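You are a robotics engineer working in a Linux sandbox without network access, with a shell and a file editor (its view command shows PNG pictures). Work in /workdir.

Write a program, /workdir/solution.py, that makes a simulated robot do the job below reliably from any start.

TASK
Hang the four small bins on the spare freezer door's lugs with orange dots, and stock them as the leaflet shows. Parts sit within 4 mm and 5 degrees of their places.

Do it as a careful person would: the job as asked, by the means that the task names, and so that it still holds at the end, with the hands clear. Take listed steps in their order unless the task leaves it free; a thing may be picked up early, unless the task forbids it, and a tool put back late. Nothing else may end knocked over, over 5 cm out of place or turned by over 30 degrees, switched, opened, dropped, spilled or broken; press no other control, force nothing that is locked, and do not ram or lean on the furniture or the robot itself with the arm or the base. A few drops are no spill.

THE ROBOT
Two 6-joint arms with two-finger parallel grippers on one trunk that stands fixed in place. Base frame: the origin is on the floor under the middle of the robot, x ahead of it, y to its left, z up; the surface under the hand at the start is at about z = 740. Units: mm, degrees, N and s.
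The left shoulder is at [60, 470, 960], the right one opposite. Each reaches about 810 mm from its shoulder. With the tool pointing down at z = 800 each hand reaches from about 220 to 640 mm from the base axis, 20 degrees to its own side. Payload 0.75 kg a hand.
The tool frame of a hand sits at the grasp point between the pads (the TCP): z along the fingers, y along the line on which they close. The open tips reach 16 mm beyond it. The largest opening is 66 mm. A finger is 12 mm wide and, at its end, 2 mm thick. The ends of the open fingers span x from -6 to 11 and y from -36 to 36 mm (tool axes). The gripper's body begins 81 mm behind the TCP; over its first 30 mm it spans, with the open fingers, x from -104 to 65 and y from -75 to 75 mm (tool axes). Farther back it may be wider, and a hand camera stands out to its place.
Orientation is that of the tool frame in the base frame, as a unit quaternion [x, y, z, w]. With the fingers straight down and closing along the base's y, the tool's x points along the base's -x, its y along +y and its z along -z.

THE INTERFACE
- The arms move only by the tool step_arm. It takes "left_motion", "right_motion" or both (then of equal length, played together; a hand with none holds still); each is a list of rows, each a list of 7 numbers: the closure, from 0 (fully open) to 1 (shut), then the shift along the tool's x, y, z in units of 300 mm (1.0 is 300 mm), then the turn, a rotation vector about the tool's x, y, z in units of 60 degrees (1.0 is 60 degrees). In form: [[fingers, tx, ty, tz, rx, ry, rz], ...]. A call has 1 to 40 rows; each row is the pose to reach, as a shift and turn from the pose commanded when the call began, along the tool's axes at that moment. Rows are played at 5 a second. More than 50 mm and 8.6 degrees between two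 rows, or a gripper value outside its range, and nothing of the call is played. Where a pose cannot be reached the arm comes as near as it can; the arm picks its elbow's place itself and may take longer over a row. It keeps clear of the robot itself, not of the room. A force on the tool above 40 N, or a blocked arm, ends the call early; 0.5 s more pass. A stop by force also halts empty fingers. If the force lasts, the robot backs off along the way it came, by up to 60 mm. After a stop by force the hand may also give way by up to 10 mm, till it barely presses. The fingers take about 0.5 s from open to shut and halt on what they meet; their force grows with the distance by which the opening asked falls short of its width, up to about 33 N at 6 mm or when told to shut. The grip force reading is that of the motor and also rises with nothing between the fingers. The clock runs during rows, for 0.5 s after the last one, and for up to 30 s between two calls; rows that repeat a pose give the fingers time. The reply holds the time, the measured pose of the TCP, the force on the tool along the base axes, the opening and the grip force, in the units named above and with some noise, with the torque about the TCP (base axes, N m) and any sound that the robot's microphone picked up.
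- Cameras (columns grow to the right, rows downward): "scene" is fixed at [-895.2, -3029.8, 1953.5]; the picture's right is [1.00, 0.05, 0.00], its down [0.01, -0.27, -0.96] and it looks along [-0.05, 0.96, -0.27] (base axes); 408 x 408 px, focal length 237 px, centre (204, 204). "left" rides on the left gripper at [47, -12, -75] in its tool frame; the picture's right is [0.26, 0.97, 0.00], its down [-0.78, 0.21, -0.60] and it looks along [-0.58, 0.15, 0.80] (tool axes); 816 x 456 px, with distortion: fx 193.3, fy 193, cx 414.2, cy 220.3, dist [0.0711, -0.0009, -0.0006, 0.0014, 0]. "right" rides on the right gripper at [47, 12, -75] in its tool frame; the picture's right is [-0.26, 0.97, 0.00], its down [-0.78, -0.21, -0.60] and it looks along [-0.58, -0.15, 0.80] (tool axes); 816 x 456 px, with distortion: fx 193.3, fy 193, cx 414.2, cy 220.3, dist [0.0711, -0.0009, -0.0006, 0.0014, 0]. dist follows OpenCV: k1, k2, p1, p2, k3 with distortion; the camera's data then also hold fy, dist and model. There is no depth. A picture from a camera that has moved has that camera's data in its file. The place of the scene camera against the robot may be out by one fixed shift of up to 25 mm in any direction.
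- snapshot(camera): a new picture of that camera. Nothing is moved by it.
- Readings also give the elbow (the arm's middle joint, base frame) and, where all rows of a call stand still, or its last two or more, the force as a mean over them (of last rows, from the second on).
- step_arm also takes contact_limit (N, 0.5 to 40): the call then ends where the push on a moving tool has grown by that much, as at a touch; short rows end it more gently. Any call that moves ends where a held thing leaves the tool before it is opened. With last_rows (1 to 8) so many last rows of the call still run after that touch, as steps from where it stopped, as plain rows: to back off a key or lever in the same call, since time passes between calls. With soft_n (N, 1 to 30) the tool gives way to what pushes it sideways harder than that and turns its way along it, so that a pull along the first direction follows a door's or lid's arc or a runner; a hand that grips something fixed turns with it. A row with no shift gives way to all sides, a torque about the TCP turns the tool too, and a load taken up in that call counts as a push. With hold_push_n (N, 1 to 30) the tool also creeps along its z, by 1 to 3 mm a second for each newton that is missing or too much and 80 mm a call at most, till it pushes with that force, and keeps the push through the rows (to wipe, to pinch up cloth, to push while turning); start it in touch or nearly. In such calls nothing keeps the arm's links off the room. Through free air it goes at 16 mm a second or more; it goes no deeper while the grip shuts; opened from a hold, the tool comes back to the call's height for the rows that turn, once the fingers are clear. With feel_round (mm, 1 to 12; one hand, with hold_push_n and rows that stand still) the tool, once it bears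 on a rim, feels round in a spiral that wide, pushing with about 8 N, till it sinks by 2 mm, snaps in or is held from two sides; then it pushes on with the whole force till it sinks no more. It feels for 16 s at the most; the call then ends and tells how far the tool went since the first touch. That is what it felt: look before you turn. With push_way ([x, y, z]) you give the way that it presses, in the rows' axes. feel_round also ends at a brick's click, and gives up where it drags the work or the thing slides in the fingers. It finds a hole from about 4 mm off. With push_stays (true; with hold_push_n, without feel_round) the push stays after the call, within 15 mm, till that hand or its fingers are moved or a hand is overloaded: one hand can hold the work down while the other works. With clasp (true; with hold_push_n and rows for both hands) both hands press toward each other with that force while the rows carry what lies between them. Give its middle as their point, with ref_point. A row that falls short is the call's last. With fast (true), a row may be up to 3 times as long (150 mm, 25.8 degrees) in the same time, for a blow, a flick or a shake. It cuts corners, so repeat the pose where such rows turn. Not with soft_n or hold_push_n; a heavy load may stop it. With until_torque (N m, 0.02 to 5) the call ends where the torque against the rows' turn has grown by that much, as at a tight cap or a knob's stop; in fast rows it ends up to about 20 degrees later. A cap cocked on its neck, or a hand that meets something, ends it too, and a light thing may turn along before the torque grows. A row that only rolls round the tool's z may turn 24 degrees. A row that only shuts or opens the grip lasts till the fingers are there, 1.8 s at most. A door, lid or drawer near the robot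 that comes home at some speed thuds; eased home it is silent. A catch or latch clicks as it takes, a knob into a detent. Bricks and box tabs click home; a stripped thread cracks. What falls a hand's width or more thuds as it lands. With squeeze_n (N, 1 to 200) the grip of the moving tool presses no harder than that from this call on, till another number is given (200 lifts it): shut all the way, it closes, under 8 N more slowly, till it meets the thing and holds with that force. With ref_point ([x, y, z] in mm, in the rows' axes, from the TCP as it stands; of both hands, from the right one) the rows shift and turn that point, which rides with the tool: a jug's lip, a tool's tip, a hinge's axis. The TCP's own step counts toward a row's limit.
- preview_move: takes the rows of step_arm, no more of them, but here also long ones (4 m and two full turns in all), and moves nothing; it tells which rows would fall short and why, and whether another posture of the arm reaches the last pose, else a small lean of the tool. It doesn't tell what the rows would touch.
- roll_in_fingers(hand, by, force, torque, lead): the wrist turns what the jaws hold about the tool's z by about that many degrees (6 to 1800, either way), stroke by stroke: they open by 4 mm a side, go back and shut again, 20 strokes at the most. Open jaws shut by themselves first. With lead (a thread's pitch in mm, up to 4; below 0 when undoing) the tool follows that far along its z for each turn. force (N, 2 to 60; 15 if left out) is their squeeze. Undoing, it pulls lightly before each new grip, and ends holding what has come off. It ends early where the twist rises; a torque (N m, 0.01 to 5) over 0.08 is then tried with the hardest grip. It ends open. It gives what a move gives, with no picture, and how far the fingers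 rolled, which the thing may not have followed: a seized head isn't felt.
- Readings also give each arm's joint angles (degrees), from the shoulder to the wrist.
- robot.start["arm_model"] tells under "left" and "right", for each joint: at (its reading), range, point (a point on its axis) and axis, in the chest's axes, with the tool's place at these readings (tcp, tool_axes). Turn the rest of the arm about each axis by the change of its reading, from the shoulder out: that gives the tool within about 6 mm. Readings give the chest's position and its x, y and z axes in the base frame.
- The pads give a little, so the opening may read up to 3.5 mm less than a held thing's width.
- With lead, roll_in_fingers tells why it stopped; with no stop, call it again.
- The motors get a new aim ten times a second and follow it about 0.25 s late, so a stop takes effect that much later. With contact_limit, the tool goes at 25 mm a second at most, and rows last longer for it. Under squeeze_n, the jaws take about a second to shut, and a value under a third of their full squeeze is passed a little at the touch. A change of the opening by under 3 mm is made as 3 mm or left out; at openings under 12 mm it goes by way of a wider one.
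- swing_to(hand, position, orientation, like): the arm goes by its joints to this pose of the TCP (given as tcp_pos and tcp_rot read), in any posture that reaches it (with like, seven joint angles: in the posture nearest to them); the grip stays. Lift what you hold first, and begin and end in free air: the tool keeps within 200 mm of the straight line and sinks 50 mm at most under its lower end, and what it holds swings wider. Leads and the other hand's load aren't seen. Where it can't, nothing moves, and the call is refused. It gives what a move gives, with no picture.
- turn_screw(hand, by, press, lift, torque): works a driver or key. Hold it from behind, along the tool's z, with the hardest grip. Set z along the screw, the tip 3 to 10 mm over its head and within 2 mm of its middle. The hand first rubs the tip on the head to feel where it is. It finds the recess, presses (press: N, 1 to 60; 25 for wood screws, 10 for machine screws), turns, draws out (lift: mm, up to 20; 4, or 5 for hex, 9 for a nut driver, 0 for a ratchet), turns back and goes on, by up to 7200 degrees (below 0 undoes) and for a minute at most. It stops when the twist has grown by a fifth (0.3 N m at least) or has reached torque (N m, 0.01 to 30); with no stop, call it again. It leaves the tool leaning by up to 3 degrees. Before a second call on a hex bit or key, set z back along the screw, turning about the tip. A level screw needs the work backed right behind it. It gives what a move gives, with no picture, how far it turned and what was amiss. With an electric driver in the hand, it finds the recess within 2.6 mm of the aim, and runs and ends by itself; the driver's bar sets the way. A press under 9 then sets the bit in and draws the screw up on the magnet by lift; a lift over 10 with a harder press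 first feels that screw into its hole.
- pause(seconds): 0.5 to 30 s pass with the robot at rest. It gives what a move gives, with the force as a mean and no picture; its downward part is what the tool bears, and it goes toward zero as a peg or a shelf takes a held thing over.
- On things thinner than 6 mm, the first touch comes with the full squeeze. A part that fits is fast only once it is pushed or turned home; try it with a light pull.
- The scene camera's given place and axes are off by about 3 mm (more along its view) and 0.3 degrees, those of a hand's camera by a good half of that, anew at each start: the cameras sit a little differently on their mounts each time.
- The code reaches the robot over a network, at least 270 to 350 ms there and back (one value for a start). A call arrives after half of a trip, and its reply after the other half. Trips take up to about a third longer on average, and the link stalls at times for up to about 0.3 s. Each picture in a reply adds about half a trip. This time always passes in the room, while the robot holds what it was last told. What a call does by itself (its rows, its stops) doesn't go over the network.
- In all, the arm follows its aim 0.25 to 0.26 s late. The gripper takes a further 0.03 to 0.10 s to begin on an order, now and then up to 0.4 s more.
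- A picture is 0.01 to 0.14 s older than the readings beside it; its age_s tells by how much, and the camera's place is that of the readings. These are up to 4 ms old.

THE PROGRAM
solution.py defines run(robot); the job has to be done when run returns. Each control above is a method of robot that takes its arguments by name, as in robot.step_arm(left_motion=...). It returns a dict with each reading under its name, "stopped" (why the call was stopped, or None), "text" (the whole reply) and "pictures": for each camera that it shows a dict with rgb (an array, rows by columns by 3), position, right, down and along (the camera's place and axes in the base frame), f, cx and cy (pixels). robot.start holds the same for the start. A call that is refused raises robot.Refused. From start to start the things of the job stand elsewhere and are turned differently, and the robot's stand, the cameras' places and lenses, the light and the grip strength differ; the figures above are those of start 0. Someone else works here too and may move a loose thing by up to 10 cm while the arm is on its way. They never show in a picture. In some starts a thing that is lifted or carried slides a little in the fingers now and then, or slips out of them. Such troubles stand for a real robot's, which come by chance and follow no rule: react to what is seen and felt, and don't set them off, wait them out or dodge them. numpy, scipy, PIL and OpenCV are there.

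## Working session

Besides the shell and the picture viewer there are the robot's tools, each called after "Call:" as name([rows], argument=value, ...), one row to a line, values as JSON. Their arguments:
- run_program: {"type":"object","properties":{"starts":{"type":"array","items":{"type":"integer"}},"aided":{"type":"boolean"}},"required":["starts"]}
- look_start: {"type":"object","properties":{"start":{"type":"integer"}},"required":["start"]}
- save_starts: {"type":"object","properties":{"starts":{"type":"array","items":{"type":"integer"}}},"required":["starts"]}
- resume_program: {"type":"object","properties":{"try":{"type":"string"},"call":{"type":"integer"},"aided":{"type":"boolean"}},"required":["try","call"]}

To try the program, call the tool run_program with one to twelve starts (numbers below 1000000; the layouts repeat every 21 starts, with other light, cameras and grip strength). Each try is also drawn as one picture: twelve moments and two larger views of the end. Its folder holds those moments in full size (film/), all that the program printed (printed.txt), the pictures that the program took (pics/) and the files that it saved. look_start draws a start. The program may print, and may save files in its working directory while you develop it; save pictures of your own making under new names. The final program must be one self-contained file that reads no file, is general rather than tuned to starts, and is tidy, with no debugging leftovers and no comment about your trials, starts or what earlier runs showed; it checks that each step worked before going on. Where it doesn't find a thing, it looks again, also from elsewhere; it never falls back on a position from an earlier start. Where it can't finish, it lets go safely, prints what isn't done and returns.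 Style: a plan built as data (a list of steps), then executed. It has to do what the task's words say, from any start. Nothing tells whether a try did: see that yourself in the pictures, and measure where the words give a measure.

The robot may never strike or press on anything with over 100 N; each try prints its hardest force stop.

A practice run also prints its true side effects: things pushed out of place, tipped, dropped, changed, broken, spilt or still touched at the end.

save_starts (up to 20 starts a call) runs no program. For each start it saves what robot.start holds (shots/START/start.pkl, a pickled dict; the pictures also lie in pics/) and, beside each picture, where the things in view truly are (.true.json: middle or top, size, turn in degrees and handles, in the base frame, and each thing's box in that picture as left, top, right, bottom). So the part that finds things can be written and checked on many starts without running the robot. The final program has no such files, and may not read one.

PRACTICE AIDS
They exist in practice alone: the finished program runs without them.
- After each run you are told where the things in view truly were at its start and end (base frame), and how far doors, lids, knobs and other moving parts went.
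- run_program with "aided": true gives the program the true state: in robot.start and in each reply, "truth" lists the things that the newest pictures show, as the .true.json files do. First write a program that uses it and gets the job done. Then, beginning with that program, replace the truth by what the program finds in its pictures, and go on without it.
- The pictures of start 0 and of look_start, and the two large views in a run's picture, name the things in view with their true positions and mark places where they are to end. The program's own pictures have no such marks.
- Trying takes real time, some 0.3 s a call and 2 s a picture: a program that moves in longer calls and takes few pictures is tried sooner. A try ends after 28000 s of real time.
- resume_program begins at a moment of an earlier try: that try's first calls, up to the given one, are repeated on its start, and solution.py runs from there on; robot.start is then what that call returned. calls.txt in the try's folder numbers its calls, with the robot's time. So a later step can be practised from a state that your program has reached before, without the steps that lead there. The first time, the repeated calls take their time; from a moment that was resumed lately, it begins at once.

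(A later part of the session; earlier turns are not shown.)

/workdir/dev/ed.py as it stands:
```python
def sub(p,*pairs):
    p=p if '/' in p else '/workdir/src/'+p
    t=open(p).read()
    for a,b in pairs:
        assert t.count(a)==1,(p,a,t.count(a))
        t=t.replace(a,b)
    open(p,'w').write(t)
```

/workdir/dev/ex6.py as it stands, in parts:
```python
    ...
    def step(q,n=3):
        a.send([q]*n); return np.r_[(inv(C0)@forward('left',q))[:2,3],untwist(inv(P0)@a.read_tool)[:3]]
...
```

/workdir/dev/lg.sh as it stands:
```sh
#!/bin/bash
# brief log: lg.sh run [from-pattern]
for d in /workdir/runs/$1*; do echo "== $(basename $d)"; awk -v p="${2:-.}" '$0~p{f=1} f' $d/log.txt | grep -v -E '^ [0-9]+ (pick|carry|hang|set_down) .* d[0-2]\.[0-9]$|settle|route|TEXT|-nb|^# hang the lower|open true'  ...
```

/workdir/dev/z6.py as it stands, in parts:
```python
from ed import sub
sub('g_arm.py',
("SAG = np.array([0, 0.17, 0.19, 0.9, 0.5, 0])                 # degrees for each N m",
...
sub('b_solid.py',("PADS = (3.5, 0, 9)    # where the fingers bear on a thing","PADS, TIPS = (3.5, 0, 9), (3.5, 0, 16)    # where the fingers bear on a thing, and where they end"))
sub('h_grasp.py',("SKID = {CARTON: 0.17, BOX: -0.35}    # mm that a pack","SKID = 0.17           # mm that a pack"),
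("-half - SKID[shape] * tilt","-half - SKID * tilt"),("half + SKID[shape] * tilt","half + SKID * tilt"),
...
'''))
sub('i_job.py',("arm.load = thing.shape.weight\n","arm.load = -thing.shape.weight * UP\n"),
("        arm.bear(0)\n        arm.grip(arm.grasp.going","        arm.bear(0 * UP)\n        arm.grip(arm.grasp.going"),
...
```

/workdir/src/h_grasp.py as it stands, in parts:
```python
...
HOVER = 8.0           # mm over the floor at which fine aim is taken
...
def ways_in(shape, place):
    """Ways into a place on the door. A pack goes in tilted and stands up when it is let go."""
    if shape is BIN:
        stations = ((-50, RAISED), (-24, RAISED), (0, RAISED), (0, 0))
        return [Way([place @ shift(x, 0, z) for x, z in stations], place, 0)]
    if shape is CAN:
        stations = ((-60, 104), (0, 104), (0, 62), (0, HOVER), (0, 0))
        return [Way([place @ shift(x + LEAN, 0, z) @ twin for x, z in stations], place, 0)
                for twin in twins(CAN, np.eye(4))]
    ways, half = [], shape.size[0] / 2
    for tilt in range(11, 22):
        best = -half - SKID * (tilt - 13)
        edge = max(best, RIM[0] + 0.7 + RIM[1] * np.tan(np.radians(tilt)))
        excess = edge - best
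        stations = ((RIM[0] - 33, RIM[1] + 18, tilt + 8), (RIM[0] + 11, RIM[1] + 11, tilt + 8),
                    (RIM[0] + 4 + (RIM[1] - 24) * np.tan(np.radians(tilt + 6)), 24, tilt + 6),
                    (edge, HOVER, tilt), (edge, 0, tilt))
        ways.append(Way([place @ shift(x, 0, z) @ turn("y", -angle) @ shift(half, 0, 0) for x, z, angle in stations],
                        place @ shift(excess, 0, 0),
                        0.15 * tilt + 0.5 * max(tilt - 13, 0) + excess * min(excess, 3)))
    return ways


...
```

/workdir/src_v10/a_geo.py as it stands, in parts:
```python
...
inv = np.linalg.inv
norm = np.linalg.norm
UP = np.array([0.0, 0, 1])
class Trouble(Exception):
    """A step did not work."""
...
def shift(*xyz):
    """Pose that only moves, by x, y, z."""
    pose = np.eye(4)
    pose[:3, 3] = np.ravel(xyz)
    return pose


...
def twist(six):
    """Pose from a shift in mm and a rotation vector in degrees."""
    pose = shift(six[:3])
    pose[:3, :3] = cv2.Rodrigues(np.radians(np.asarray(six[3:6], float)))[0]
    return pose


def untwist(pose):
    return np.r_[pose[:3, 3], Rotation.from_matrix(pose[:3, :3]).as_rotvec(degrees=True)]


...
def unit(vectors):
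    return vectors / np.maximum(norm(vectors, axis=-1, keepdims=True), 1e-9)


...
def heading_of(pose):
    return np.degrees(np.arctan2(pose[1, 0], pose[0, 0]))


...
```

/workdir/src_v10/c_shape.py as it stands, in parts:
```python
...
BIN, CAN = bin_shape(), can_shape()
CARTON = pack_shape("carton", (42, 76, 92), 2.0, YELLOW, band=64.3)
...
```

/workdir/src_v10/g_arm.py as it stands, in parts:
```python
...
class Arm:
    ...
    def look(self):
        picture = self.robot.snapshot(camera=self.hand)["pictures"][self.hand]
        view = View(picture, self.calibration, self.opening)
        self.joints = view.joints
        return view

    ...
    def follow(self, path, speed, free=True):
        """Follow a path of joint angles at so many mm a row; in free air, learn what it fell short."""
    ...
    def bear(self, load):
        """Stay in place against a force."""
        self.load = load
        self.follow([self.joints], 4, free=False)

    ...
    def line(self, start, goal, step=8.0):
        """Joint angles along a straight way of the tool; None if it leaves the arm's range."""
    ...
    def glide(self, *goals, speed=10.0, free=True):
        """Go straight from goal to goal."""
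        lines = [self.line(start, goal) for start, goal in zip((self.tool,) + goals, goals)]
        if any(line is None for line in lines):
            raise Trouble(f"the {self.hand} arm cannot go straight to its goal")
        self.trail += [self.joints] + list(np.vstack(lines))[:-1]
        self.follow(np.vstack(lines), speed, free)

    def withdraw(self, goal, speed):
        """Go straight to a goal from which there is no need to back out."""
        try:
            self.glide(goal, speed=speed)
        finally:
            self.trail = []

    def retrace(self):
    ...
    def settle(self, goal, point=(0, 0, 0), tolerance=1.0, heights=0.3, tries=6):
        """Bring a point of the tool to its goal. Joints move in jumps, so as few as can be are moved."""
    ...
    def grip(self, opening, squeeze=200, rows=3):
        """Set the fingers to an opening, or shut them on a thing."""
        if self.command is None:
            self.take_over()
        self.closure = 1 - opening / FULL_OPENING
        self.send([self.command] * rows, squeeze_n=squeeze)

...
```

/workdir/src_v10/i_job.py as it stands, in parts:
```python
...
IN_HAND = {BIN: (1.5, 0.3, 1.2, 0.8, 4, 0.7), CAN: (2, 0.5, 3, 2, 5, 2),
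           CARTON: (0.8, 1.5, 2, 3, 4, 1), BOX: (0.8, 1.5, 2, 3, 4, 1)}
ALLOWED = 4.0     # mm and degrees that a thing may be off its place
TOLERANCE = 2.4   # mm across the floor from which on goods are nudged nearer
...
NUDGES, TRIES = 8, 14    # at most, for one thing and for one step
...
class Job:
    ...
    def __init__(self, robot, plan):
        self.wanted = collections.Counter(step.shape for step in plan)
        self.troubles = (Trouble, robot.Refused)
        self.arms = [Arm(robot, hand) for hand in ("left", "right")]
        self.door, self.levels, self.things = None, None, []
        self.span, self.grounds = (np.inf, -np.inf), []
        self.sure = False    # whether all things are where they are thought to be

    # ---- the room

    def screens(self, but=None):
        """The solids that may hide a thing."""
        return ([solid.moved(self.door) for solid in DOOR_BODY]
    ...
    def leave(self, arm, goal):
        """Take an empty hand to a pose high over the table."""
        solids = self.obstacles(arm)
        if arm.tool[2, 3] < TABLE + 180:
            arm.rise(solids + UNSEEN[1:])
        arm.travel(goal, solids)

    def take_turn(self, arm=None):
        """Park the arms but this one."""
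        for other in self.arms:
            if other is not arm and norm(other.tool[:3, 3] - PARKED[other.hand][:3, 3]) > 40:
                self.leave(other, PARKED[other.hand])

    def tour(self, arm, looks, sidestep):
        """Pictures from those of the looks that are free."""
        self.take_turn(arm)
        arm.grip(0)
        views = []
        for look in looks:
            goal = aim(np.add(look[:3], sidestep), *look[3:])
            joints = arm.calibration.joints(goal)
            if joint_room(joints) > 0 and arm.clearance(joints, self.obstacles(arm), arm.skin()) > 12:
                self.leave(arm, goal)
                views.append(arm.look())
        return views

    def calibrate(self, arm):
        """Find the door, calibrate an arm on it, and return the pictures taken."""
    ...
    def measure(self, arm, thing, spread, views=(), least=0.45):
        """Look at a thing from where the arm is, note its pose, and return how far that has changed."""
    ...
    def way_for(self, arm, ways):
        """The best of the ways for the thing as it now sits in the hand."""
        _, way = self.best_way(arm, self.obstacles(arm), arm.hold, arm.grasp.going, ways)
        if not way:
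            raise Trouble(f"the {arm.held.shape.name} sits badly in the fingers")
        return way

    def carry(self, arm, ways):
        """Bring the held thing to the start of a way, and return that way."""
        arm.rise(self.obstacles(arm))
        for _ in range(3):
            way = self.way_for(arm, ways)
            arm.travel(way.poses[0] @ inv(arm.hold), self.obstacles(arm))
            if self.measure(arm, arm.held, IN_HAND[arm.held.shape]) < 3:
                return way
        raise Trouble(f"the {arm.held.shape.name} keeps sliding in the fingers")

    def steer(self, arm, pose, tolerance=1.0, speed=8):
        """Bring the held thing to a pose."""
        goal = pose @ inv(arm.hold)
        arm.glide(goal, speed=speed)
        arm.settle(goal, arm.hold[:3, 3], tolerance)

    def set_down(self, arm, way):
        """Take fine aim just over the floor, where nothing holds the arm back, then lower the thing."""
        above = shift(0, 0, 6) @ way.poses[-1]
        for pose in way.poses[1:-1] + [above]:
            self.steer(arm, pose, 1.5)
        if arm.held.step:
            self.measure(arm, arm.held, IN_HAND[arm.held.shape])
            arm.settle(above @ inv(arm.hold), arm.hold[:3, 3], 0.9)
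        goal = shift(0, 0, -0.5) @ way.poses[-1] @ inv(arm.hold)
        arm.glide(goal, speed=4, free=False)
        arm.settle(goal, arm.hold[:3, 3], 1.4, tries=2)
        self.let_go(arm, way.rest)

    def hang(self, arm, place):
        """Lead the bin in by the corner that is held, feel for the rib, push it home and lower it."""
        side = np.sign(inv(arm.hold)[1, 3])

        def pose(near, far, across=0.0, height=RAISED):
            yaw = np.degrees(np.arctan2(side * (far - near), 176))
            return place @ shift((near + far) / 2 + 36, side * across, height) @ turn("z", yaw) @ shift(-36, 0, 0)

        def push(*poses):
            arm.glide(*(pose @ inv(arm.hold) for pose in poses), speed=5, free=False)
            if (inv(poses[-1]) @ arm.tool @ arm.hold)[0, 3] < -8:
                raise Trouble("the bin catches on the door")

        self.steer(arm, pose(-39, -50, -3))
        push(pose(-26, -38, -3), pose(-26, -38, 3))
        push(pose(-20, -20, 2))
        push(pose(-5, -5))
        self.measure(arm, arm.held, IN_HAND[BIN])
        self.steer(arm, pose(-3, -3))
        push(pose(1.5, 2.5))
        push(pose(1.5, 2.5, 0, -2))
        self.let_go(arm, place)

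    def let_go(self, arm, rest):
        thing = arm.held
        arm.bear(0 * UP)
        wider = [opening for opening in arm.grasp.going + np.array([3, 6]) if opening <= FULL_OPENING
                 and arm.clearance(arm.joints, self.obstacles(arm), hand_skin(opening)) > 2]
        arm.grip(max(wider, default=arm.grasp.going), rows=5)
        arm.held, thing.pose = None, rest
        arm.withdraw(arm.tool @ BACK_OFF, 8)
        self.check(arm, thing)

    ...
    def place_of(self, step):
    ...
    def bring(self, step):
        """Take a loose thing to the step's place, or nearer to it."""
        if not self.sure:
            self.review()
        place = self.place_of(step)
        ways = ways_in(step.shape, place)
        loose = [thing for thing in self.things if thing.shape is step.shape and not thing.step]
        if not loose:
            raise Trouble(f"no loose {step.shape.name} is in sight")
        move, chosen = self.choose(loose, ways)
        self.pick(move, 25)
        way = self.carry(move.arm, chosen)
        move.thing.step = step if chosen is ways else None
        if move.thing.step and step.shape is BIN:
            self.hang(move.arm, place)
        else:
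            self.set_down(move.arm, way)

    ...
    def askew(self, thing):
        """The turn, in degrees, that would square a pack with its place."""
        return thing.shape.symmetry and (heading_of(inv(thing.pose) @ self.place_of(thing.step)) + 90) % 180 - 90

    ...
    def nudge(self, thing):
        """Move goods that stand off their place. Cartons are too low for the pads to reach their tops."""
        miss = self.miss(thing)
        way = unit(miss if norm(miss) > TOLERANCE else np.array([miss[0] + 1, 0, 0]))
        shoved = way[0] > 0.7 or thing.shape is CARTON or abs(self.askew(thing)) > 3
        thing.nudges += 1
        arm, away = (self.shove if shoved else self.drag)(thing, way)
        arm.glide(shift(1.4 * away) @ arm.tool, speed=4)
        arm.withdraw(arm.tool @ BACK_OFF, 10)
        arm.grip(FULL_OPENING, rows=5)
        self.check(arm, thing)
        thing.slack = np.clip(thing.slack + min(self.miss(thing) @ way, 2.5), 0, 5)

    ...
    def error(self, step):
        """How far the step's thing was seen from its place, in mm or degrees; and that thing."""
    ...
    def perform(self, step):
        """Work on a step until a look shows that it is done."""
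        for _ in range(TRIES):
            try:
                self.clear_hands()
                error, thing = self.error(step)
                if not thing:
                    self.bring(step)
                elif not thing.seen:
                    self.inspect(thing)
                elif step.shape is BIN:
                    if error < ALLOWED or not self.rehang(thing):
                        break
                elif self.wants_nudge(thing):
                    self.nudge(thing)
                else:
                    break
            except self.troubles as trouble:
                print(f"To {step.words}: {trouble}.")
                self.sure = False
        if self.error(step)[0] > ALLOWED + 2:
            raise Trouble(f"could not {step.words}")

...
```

```bash
cd /workdir/dev; export PYTHONPATH=$PYTHONPATH:../src; python3 - <<'E'
from ed import sub
sub('h_grasp.py',("(edge, HOVER, tilt), (edge, 0, tilt))","(edge + 1, HOVER, tilt + 1.5), (edge, 0, tilt))"))
sub('g_arm.py',
('''        """Go straight to a goal from which there is no need to back out."""
        try:
            self.glide(goal, speed=speed)
        finally:
            self.trail = []
''','''        """Go to a goal from which there is no need to back out. Beyond halfway, stay within reach."""
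        half = self.tool @ twist(untwist(inv(self.tool) @ goal) / 2)
        for nearer in 0, 15, 30:
            lines = self.line(self.tool, half), self.line(half, shift(-nearer, 0, 0) @ goal)
            if all(line is not None for line in lines):
                self.trail = []
                return self.follow(np.vstack(lines), speed)
        raise Trouble(f"the {self.hand} arm cannot draw back")
'''))
sub('i_job.py',
('''    def set_down(self, arm, way):
        """Take fine aim just over the floor, where nothing holds the arm back, then lower the thing."""
        above = shift(0, 0, 6) @ way.poses[-1]
        for pose in way.poses[1:-1] + [above]:
            self.steer(arm, pose, 1.5)
        if arm.held.step:
            self.measure(arm, arm.held, IN_HAND[arm.held.shape])
            arm.settle(above @ inv(arm.hold), arm.hold[:3, 3], 0.9)
        goal = shift(0, 0, -0.5) @ way.poses[-1] @ inv(arm.hold)
        arm.glide(goal, speed=4, free=False)
        arm.settle(goal, arm.hold[:3, 3], 1.4, tries=2)
        self.let_go(arm, way.rest)
''','''    def set_down(self, arm, way, ways=()):
        """Take fine aim just over the floor, where nothing holds the arm back, and lower the thing until it lands well."""
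        thing, offset = arm.held, -0.5 * UP
        for pose in way.poses[1:-2]:
            self.steer(arm, pose, 1.8)
        for count in range(4):
            arm.load = -thing.shape.weight * UP
            self.steer(arm, way.poses[-2], 1.5)
            if thing.step:
                if self.measure(arm, thing, IN_HAND[thing.shape]) > 1.5:
                    way = self.way_for(arm, [other for other in ways
                                             if abs(heading_of(inv(other.rest) @ way.rest)) < 1
                                             and abs(heading_of(inv(other.poses[-1]) @ way.poses[-1])) < 1])
                self.steer(arm, way.poses[-2], 0.9)
            arm.glide(shift(offset) @ way.poses[-1] @ inv(arm.hold), speed=4, free=False)
            arm.bear(0 * UP)
            miss = (way.poses[-1] - arm.tool @ arm.hold)[:3, 3]
            if norm(miss * [0.6, 1, 0.5]) < (1.6 + 0.3 * count if thing.step else 4):
                break
            offset = np.clip(offset + 0.6 * miss, -3, 3)
        if abs(miss[2]) > 8:
            raise Trouble(f"the {thing.shape.name} does not go down")
        self.let_go(arm, way.rest)
'''))
E
grep -n "bear\|set_down" ../src/i_job.py
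```

```text
303:    def set_down(self, arm, way, ways=()):
318:            arm.bear(0 * UP)
352:        arm.bear(0 * UP)
389:                self.set_down(arm, way)
419:            self.set_down(move.arm, way)
```

```bash
cd /workdir/dev; export PYTHONPATH=$PYTHONPATH:../src; python3 - <<'E'
from ed import sub
sub('i_job.py',
('''        """Take fine aim just over the floor, where nothing holds the arm back, and lower the thing until it lands well."""
        thing, offset = arm.held, -0.5 * UP
''','''        """Take fine aim just over the floor, where nothing holds the arm back; lower the thing until it lands well."""
        thing, offset = arm.held, -0.5 * UP
        ways = [other for other in ways if abs(heading_of(inv(other.poses[-1]) @ way.poses[-1])) < 1]
'''),
('''                    way = self.way_for(arm, [other for other in ways
                                             if abs(heading_of(inv(other.rest) @ way.rest)) < 1
                                             and abs(heading_of(inv(other.poses[-1]) @ way.poses[-1])) < 1])
''','''                    way = self.way_for(arm, ways)
'''),
('''        push(pose(1.5, 2.5, 0, -2))
''','''        push(pose(1.5, 2.5, 0, -2))
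        arm.bear(0 * UP)
'''),
('''        thing = arm.held
        arm.bear(0 * UP)
''','''        thing = arm.held
'''),
("self.set_down(move.arm, way)","self.set_down(move.arm, way, chosen)"),
('''        self.take_turn(arm)
        arm.grip(0)
        views = []
''','''        self.take_turn(arm)
        views = []
'''),
('''                self.leave(arm, goal)
                views.append(arm.look())
''','''                self.leave(arm, goal)
                if arm.closure < 1:
                    arm.grip(0)
                views.append(arm.look())
'''),
('''        way = unit(miss if norm(miss) > TOLERANCE else np.array([miss[0] + 1, 0, 0]))
''','''        depth_first = norm(miss) < TOLERANCE or thing.shape is CARTON and abs(miss[0]) > 2
        way = unit(np.array([miss[0] + 1, 0, 0]) if depth_first else miss)
'''),
('''                place = self.place_of(step)
                if step.shape is BIN:    # the ribs leave it no play to speak of
                    place = place @ shift(0, np.clip((inv(place) @ thing.pose)[1, 3], -4, 4), 0)
                return step.shape.apart(thing.pose, place), thing
''','''                place = self.place_of(step)
                if step.shape is BIN:    # the ribs leave it no play to speak of
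                    place = place @ shift(0, np.clip((inv(place) @ thing.pose)[1, 3], -4, 4), 0)
                    return step.shape.apart(thing.pose, place), thing
                apart = step.shape.apart(thing.pose, place)    # goods stand flat on the floor unless far from it
                return max(norm(self.miss(thing)), abs(self.askew(thing)), apart / 2), thing
'''),
('''        """Work on a step until a look shows that it is done."""
        for _ in range(TRIES):
''','''        """Work on a step until a look shows that it is done."""
        setbacks = collections.Counter()
        for _ in range(TRIES):
'''),
('''                self.sure = False
        if self.error(step)[0] > ALLOWED + 2:
''','''                self.sure = False
                setbacks[str(trouble)] += 1
                if setbacks[str(trouble)] > 3:
                    break
        if self.error(step)[0] > 3 * ALLOWED:
'''))
E
cd /workdir/dev; python3 p1.py 0 3 10 2>&1 | ./pl.sh
```

```text
0 10: bin.l-5.8 bin.l-12.1 can.l10.1 can.l-0.9 can.l-4.7 car>r10.1 car.l-3.8/15 car>r11.3 car.l-1.7/15 bin>l5.9 bin.l-3.7 bin>l8.1 bin.l-12.1 box.l1.6/13 
3 10: bin.l-5.8 bin.l-12.1 can.l10.2 can.l-0.7 can.l-4.8 car>r10.8 car.l-3.8/15 car>r11.3 car.l-1.8/15 bin>l5.9 bin.l-3.7 bin>l8.1 bin.l-12.1 box.l1.4/13 
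10 10: bin.l-5.9 bin>l11.1 bin.l-5.6 can.l10.1 can.l-0.7 can>r11.1 can.l-3.4 car>r10.1 car.l6.0/13 car>r4.3 car.l6.0/13 bin>l-1.3 bin.l-5.0 bin>l5.3 bin.l-8.0 box.l2.8/13 
```

```bash
cd /workdir/dev; export PYTHONPATH=$PYTHONPATH:../src; python3 - <<'E'
from ed import sub
sub('i_job.py',("        if self.error(step)[0] > 3 * ALLOWED:\n","        if self.error(step)[0] > ALLOWED * (1.5 if step.shape is BIN else 3):\n"))
E
./mk.sh base.py spy.py full.py; cat full.py
```

```text
real_run=run
def run(robot):
    spy=Spy(robot); instrument(spy)
    try: real_run(spy)
    except Exception: builtins.print(traceback.format_exc()[-300:]); print(traceback.format_exc())
    print('end t',spy.t,'door',None if spy.job.door is None else spy.job.door[:3,3],spy.job.levels.tolist(),[round(spy.job.error(s)[0],1) for s in PLAN]); dump(spy)
```

Call:
run_program(starts=[11,12,13,14,15,16], aided=true)

```text
start 11: the program ran to its end; ended at 1463 s after 610 calls; force stops 0; side effects: none; picture: runs/044_start11/film.png
truly, at the start (base frame, mm): small door bin middle [397.0, 451.0, 774.0], turned -90.0 degrees; small door bin middle [397.0, 239.0, 774.0], turned -90.0 degrees; small door bin middle [503.0, 451.0, 774.0], turned -90.0 degrees; small door bin middle [503.0, 239.0, 774.0], turned -90.0 degrees; peach nectar can middle [399.0, 35.0, 793.0], turned -110.0 degrees; peach nectar can middle [399.0, -49.0, 793.0], turned -85.0 degrees; peach nectar can middle [382.0, -139.0, 793.0], turned -137.0 degrees; lemon ice carton middle [606.0, -185.0, 786.0], turned 66.0 degrees; lemon ice carton middle [496.0, -239.0, 790.0], turned -126.0 degrees; freeze pop box middle [499.0, -35.0, 793.0], turned -88.0 degrees; blue t-shirt middle [490.0, -495.0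, 779.0], its own corners (two of the hem, then the upper outer ends) [[409.0, -490.0, 746.0], [485.0, -472.0, 745.0], [506.0, -593.0, 745.0], [429.0, -422.0, 747.0]], the middle of its top edge [582.0, -548.0, 746.0], 17% lying open; white tub middle [481.0, -505.0, 777.0], turned -90.0 degrees
truly, at the end (base frame, mm): small door bin middle [627.0, 222.0, 1002.0], turned -90.0 degrees; small door bin middle [627.0, 8.0, 867.0], turned -90.0 degrees; small door bin middle [628.0, 8.0, 1047.0], turned -90.0 degrees; small door bin middle [627.0, 223.0, 822.0], turned -90.0 degrees; peach nectar can middle [630.0, 223.0, 845.0], turned -41.0 degrees; peach nectar can middle [627.0, 166.0, 845.0], turned -108.0 degrees; lemon ice carton middle [626.0, -33.0, 887.0], turned 88.0 degrees; lemon ice carton middle [628.0, 51.0, 887.0], turned -90.0 degrees; freeze pop box middle [631.0, 223.0, 1025.0], turned -90.0 degrees; blue t-shirt middle [490.0, -495.0, 779.0], its own corners (two of the hem, then the upper outer ends) [[409.0, -490.0, 746.0], [485.0, -472.0, 745.0], [506.0, -593.0, 745.0], [429.0, -422.0, 747.0]], the middle of its top edge [582.0, -548.0, 746.0], 17% lying open; white tub middle [481.0, -505.0, 777.0], turned -90.0 degrees; bin tray middle [451.0, 345.0, 747.0], turned -90.0 degrees
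truly, parts that move: white pizza box left side turns from 90 (shut) to 0 (open) degrees: 0 at the start, 0 to 0 on the way, 0 at the end

start 12: the program ran to its end; ended at 1444 s after 566 calls; force stops 0; side effects: none; picture: runs/044_start12/film.png
truly, at the start (base frame, mm): small door bin middle [395.0, 442.0, 774.0], turned -90.0 degrees; small door bin middle [393.0, 230.0, 774.0], turned -90.0 degrees; small door bin middle [501.0, 441.0, 774.0], turned -90.0 degrees; small door bin middle [499.0, 229.0, 774.0], turned -90.0 degrees; peach nectar can middle [400.0, 16.0, 793.0], turned -168.0 degrees; peach nectar can middle [382.0, -78.0, 793.0], turned -90.0 degrees; peach nectar can middle [633.0, -237.0, 789.0], turned -174.0 degrees; lemon ice carton middle [378.0, -217.0, 790.0], turned 159.0 degrees; lemon ice carton middle [462.0, -268.0, 790.0], turned 75.0 degrees; freeze pop box middle [483.0, -73.0, 793.0], turned -93.0 degrees; blue t-shirt middle [490.0, -495.0, 779.0], its own corners (two of the hem, then the upper outer ends) [[409.0, -490.0, 746.0], [485.0, -472.0, 745.0], [506.0, -593.0, 745.0], [429.0, -422.0, 747.0]], the middle of its top edge [582.0, -548.0, 746.0], 17% lying open; white tub middle [481.0, -505.0, 777.0], turned -90.0 degrees; spare freezer door middle [685.0, 116.0, 981.0], turned -90.0 degrees
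truly, at the end (base frame, mm): small door bin middle [627.0, 222.0, 1002.0], turned -90.0 degrees; small door bin middle [627.0, 9.0, 867.0], turned -90.0 degrees; small door bin middle [628.0, 8.0, 1047.0], turned -90.0 degrees; small door bin middle [627.0, 223.0, 822.0], turned -90.0 degrees; peach nectar can middle [626.0, 280.0, 845.0], turned -141.0 degrees; peach nectar can middle [629.0, 222.0, 845.0], turned -26.0 degrees; peach nectar can middle [626.0, 166.0, 845.0], turned 156.0 degrees; lemon ice carton middle [628.0, -33.0, 887.0], turned 90.0 degrees; lemon ice carton middle [628.0, 51.0, 887.0], turned 91.0 degrees; freeze pop box middle [628.0, 224.0, 1025.0], turned -90.0 degrees; blue t-shirt middle [490.0, -495.0, 779.0], its own corners (two of the hem, then the upper outer ends) [[409.0, -490.0, 746.0], [485.0, -472.0, 745.0], [506.0, -593.0, 745.0], [429.0, -422.0, 747.0]], the middle of its top edge [582.0, -548.0, 746.0], 17% lying open; white tub middle [481.0, -505.0, 777.0], turned -90.0 degrees; bin tray middle [448.0, 335.0, 747.0], turned -90.0 degrees

start 13: the program ran to its end; ended at 2097 s after 831 calls; force stops 0; side effects: mini bin on the floor; picture: runs/044_start13/film.png
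truly, at the start (base frame, mm): small door bin middle [397.0, 451.0, 774.0], turned -90.0 degrees; small door bin middle [397.0, 239.0, 774.0], turned -90.0 degrees; small door bin middle [503.0, 451.0, 774.0], turned -90.0 degrees; small door bin middle [503.0, 239.0, 774.0], turned -90.0 degrees; peach nectar can middle [395.0, 33.0, 793.0], turned -110.0 degrees; peach nectar can middle [395.0, -51.0, 793.0], turned -85.0 degrees; peach nectar can middle [395.0, -135.0, 793.0], turned -60.0 degrees; lemon ice carton middle [411.0, -230.0, 790.0], turned -87.0 degrees; lemon ice carton middle [501.0, -237.0, 790.0], turned -162.0 degrees; freeze pop box middle [495.0, -37.0, 793.0], turned -88.0 degrees; blue t-shirt middle [490.0, -495.0, 779.0], its own corners (two of the hem, then the upper outer ends) [[409.0, -490.0, 746.0], [485.0, -472.0, 745.0], [506.0, -593.0, 745.0], [429.0, -422.0, 747.0]], the middle of its top edge [582.0, -548.0, 746.0], 17% lying open; white tub middle [481.0, -505.0, 777.0], turned -90.0 degrees
truly, at the end (base frame, mm): small door bin middle [628.0, 223.0, 1002.0], turned -90.0 degrees; small door bin middle [627.0, 7.0, 867.0], turned -90.0 degrees; small door bin middle [280.0, 172.0, 30.0], turned -62.0 degrees; lemon ice carton middle [627.0, -35.0, 887.0], turned -90.0 degrees; freeze pop box middle [495.0, -37.0, 793.0], turned -88.0 degrees; blue t-shirt middle [490.0, -495.0, 779.0], its own corners (two of the hem, then the upper outer ends) [[409.0, -490.0, 746.0], [485.0, -472.0, 745.0], [506.0, -593.0, 745.0], [429.0, -422.0, 747.0]], the middle of its top edge [582.0, -548.0, 746.0], 17% lying open; white tub middle [481.0, -505.0, 777.0], turned -90.0 degrees; bin tray middle [451.0, 345.0, 747.0], turned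 -90.0 degrees
truly, parts that move: white pizza box left side turns from 90 (shut) to 0 (open) degrees: 0 at the start, 0 to 0 on the way, 0 at the end

start 14: the program ran to its end; ended at 1581 s after 650 calls; force stops 0; side effects: none; picture: runs/044_start14/film.png
truly, at the start (base frame, mm): small door bin middle [397.0, 451.0, 774.0], turned -90.0 degrees; small door bin middle [397.0, 239.0, 774.0], turned -90.0 degrees; small door bin middle [503.0, 451.0, 774.0], turned -90.0 degrees; small door bin middle [503.0, 239.0, 774.0], turned -90.0 degrees; peach nectar can middle [397.0, 22.0, 793.0], turned -110.0 degrees; peach nectar can middle [397.0, -62.0, 793.0], turned -85.0 degrees; peach nectar can middle [380.0, -143.0, 793.0], turned 97.0 degrees; lemon ice carton middle [397.0, -246.0, 790.0], turned -87.0 degrees; lemon ice carton middle [497.0, -222.0, 790.0], turned -92.0 degrees; freeze pop box middle [497.0, -48.0, 793.0], turned -88.0 degrees; blue t-shirt middle [490.0, -495.0, 779.0], its own corners (two of the hem, then the upper outer ends) [[409.0, -490.0, 746.0], [485.0, -472.0, 745.0], [506.0, -593.0, 745.0], [429.0, -422.0, 747.0]], the middle of its top edge [582.0, -548.0, 746.0], 17% lying open; white tub middle [481.0, -505.0, 777.0], turned -90.0 degrees; spare freezer door middle [685.0, 116.0, 981.0], turned -90.0 degrees
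truly, at the end (base frame, mm): small door bin middle [627.0, 221.0, 1002.0], turned -90.0 degrees; small door bin middle [627.0, 8.0, 867.0], turned -90.0 degrees; small door bin middle [627.0, 9.0, 1047.0], turned -90.0 degrees; small door bin middle [627.0, 222.0, 822.0], turned -90.0 degrees; peach nectar can middle [630.0, 279.0, 845.0], turned -80.0 degrees; peach nectar can middle [629.0, 222.0, 845.0], turned -36.0 degrees; peach nectar can middle [628.0, 164.0, 845.0], turned 128.0 degrees; lemon ice carton middle [629.0, -34.0, 887.0], turned 90.0 degrees; lemon ice carton middle [626.0, 51.0, 887.0], turned -89.0 degrees; freeze pop box middle [627.0, 222.0, 1025.0], turned -89.0 degrees; blue t-shirt middle [490.0, -495.0, 779.0], its own corners (two of the hem, then the upper outer ends) [[409.0, -490.0, 746.0], [485.0, -472.0, 745.0], [506.0, -593.0, 745.0], [429.0, -422.0, 747.0]], the middle of its top edge [582.0, -548.0, 746.0], 17% lying open; white tub middle [481.0, -505.0, 777.0], turned -90.0 degrees; bin tray middle [451.0, 345.0, 747.0], turned -90.0 degrees

start 15: the program ran to its end; ended at 1409 s after 572 calls; force stops 0; side effects: none; picture: runs/044_start15/film.png
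truly, at the start (base frame, mm): small door bin middle [397.0, 451.0, 774.0], turned -90.0 degrees; small door bin middle [397.0, 239.0, 774.0], turned -90.0 degrees; small door bin middle [503.0, 451.0, 774.0], turned -90.0 degrees; small door bin middle [503.0, 239.0, 774.0], turned -90.0 degrees; peach nectar can middle [397.0, 37.0, 793.0], turned 97.0 degrees; peach nectar can middle [386.0, -56.0, 793.0], turned -84.0 degrees; lemon ice carton middle [421.0, -236.0, 790.0], turned 93.0 degrees; lemon ice carton middle [488.0, -214.0, 790.0], turned -91.0 degrees; freeze pop box middle [486.0, -40.0, 793.0], turned -87.0 degrees; blue t-shirt middle [490.0, -495.0, 779.0], its own corners (two of the hem, then the upper outer ends) [[409.0, -490.0, 746.0], [485.0, -472.0, 745.0], [506.0, -593.0, 745.0], [429.0, -422.0, 747.0]], the middle of its top edge [582.0, -548.0, 746.0], 17% lying open; white tub middle [481.0, -505.0, 777.0], turned -90.0 degrees
truly, at the end (base frame, mm): small door bin middle [627.0, 221.0, 1002.0], turned -90.0 degrees; small door bin middle [627.0, 8.0, 867.0], turned -90.0 degrees; small door bin middle [628.0, 8.0, 1047.0], turned -90.0 degrees; small door bin middle [627.0, 221.0, 822.0], turned -90.0 degrees; peach nectar can middle [629.0, 223.0, 845.0], turned 118.0 degrees; peach nectar can middle [626.0, 280.0, 845.0], turned -47.0 degrees; peach nectar can middle [629.0, 165.0, 845.0], turned 141.0 degrees; lemon ice carton middle [629.0, -33.0, 887.0], turned 90.0 degrees; lemon ice carton middle [628.0, 51.0, 887.0], turned -89.0 degrees; freeze pop box middle [626.0, 223.0, 1025.0], turned -90.0 degrees; blue t-shirt middle [490.0, -495.0, 779.0], its own corners (two of the hem, then the upper outer ends) [[409.0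, -490.0, 746.0], [485.0, -472.0, 745.0], [506.0, -593.0, 745.0], [429.0, -422.0, 747.0]], the middle of its top edge [582.0, -548.0, 746.0], 17% lying open; white tub middle [481.0, -505.0, 777.0], turned -90.0 degrees; bin tray middle [451.0, 345.0, 747.0], turned -90.0 degrees
truly, parts that move: white pizza box left side turns from 90 (shut) to 0 (open) degrees: 0 at the start, 0 to 0 on the way, 0 at the end

start 16: the program ran to its end; ended at 1651 s after 668 calls; force stops 0; side effects: none; picture: runs/044_start16/film.png
truly, at the start (base frame, mm): small door bin middle [391.0, 443.0, 774.0], turned -89.0 degrees; small door bin middle [394.0, 231.0, 774.0], turned -89.0 degrees; small door bin middle [497.0, 445.0, 774.0], turned -89.0 degrees; small door bin middle [500.0, 233.0, 774.0], turned -89.0 degrees; peach nectar can middle [429.0, 34.0, 793.0], turned -173.0 degrees; peach nectar can middle [399.0, -49.0, 793.0], turned -85.0 degrees; peach nectar can middle [499.0, -242.0, 793.0], turned 113.0 degrees; lemon ice carton middle [389.0, -233.0, 790.0], turned 84.0 degrees; lemon ice carton middle [616.0, -211.0, 786.0], turned -44.0 degrees; freeze pop box middle [499.0, -35.0, 793.0], turned -88.0 degrees; blue t-shirt middle [490.0, -495.0, 779.0], its own corners (two of the hem, then the upper outer ends) [[409.0, -490.0, 746.0], [485.0, -472.0, 745.0], [506.0, -593.0, 745.0], [429.0, -422.0, 747.0]], the middle of its top edge [582.0, -548.0, 746.0], 17% lying open; white tub middle [481.0, -505.0, 777.0], turned -90.0 degrees; spare freezer door middle [685.0, 116.0, 981.0], turned -90.0 degrees
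truly, at the end (base frame, mm): small door bin middle [627.0, 222.0, 1002.0], turned -90.0 degrees; small door bin middle [627.0, 7.0, 867.0], turned -90.0 degrees; small door bin middle [628.0, 9.0, 1047.0], turned -90.0 degrees; small door bin middle [627.0, 223.0, 822.0], turned -90.0 degrees; peach nectar can middle [628.0, 223.0, 845.0], turned -148.0 degrees; peach nectar can middle [628.0, 280.0, 845.0], turned -33.0 degrees; peach nectar can middle [629.0, 165.0, 845.0], turned 156.0 degrees; lemon ice carton middle [628.0, 50.0, 887.0], turned 90.0 degrees; lemon ice carton middle [627.0, -34.0, 887.0], turned 89.0 degrees; freeze pop box middle [629.0, 223.0, 1025.0], turned -89.0 degrees; blue t-shirt middle [490.0, -495.0, 779.0], its own corners (two of the hem, then the upper outer ends) [[409.0, -490.0, 746.0], [485.0, -472.0, 745.0], [506.0, -593.0, 745.0], [429.0, -422.0, 747.0]], the middle of its top edge [582.0, -548.0, 746.0], 17% lying open; white tub middle [481.0, -505.0, 777.0], turned -90.0 degrees; bin tray middle [446.0, 338.0, 747.0], turned -89.0 degrees
truly, parts that move: white pizza box left side turns from 90 (shut) to 0 (open) degrees: 0 at the start, 0 to 0 on the way, 0 at the end; white pizza box back wall turns from 90 (shut) to 0 (open) degrees: -0 at the start, -0 to -0 on the way, -0 at the end; white pizza box lid turns from 90 (shut) to 0 (open) degrees: 0 at the start, 0 to 0 on the way, 0 at the end
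```

```bash
cd /workdir; for s in 11 12 13 14 15 16; do echo "== $s nudges $(grep -c reach_for runs/044_start$s/log.txt)"; grep -E '^To |STOP|^end|Not done|All bins' runs/044_start$s/log.txt | grep -v 'STOP.*held thing' | cut -c1-130 | sed 's/ in the lower.* bin t/ t/; s/np.float64//g' | uniq -c; done; N=40 dev/lg.sh 044_start13 '^# hang the upper right'
```

```text
== 11 nudges 5
      1 All bins are hung and stocked.
      1 end t 1462.6 door [626. 114. 740.] [[0, 4], [1, 5]] [(1.8), (0.9), (0.8), (1.7), np.float6
== 12 nudges 2
      1 To stand the right can in the lower left bin: the can is not where it should be.
      1 All bins are hung and stocked.
      1 end t 1444.2 door [626. 114. 740.] [[0, 4], [1, 5]] [(1.3), (1.0), (1.3), (1.7), np.float6
== 13 nudges 5
      1 To hang the upper right bin: the bin is not where it should be.
      1 To hang the upper right bin: the left arm was stopped: stopped in row 15 (left hand): the held thing left the tool; the commanded 
      1 To hang the upper right bin: the left arm was stopped: stopped in row 19 (left hand): the held thing left the tool; the commanded 
      4 To hang the upper right bin: no loose bin is in sight.
      1 Not done: hang the upper right bin; stand the box in the upper left bin.
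      1 end t 2097.2 door [626. 108. 740.] [[0, 4], [1, 5]] [(1.1), (2.2), (1.2), (0.7), np.float6
== 14 nudges 5
      1 To hang the upper right bin: the bin is not where it should be.
      1 All bins are hung and stocked.
      1 end t 1580.8 door [626. 108. 740.] [[0, 4], [1, 5]] [(0.9), (1.9), (1.9), (1.5), np.float6
== 15 nudges 3
      1 All bins are hung and stocked.
      1 end t 1408.4 door [626. 114. 740.] [[0, 4], [1, 5]] [(1.6), (1.4), (1.8), (1.8), np.float6
== 16 nudges 5
      1 To stand the right carton in the lower right bin: the carton is not where it should be.
      1 To hang the upper left bin: the bin is not where it should be.
      1 All bins are hung and stocked.
      1 end t 1650.6 door [626. 108. 740.] [[0, 4], [1, 5]] [(1.5), (0.9), (1.4), (0.9), np.float6
== 044_start13
# hang the upper right bin t1336 call553
 move left v8.1 from[503. 451.] hd0 tcp[-16. -87. 60.] z[ 0.8 0. -0.6] x[0.6 0. 0.8]
 566 pick true[500. 450. 774.] yaw1 tilt0/0 err[-0.3 1.2 -0.2] dy0.5 tilt0.1 e0.83 n57 op2.6 d3.4
 578 check true[451. 238. 774.] yaw0 tilt0/0 err[ 0.3 0. -0.3] dy0.2 tilt0.0 e0.81 n147 op18.5 d1.7
 move left v-12.6 from[451. 238.] hd0 tcp[-14. 87. 62.] z[ 0.9 0. -0.5] x[0.5 0. 0.9]
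 591 pick true[456. 235. 774.] yaw-4 tilt0/0 err[-0. 0.4 -0.7] dy0.3 tilt0.3 e0.78 n94 op2.9 d5.2
 593 pick true[456. 242. 786.] yaw-1 tilt4/12 err[0.6 0.3 0. ] dy0.7 tilt4.0 e0.81 n96 op2.6 d6.7
 WATCH 596 bin [ 577. 16. 1044.] -92.0 9 14
 596 carry true[ 577. 16. 1044.] yaw-2 tilt9/33 err[ 4.9 -3.6 13.5] dy2.4 tilt0.9 FAILED op2.6 
To hang the upper right bin: the bin is not where it should be.
 598 clear_hands true[ 577. 16. 1044.] yaw-2 tilt9/33 err[ 4.8 -3.7 14.1] dy2.4 tilt0.8 FAILED op2.7 
 STOP step_arm stopped in row 15 (left hand): the held thing left the tool; the commanded pose is now the measured one
To hang the upper right bin: the left arm was stopped: stopped in row 15 (left hand): the held thing left the tool; the commanded pose is now the meas
 WATCH 603 bin [441. 400. 774.] -10.0 0 262
 find 7 views 10 things 5s
 move left v-11.8 from[441. 400.] hd80 tcp[-14. 87. 61.] z[ 0.8 0. -0.5] x[0.5 0. 0.8]
 630 pick true[444. 402. 774.] yaw74 tilt0/0 err[-0.5 0.2 -0.7] dy0.5 tilt0.3 e0.78 n92 op3.7 d5.5
 WATCH 632 bin [439. 418. 789.] -9.0 3 10
 632 pick true[439. 418. 789.] yaw81 tilt3/10 err[-0.7 1. -0.1] dy0.0 tilt3.4 e0.81 n99 op2.6 d11.9
 STOP step_arm stopped in row 19 (left hand): the held thing left the tool; the commanded pose is now the measured one
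To hang the upper right bin: the left arm was stopped: stopped in row 19 (left hand): the held thing left the tool; the commanded pose is now the meas
 WATCH 638 bin [280. 172. 30.] -62.0 180 814
 find 7 views 9 things 4s
 find 14 views 9 things 4s
 find 21 views 9 things 5s
To hang the upper right bin: no loose bin is in sight.
 find 21 views 9 things 4s
 find 7 views 9 things 3s
Giving up: could not hang the upper right bin.
Not done: hang the upper right bin; stand the box in the upper left bin.
end t 2097.2 door [626. 108. 740.] [[0, 4], [1, 5]] [np.float64(1.1), np.float64(2.2), np.float64(1.2), np.float64(0.7), np.float64(0.7), np.float64(1
```

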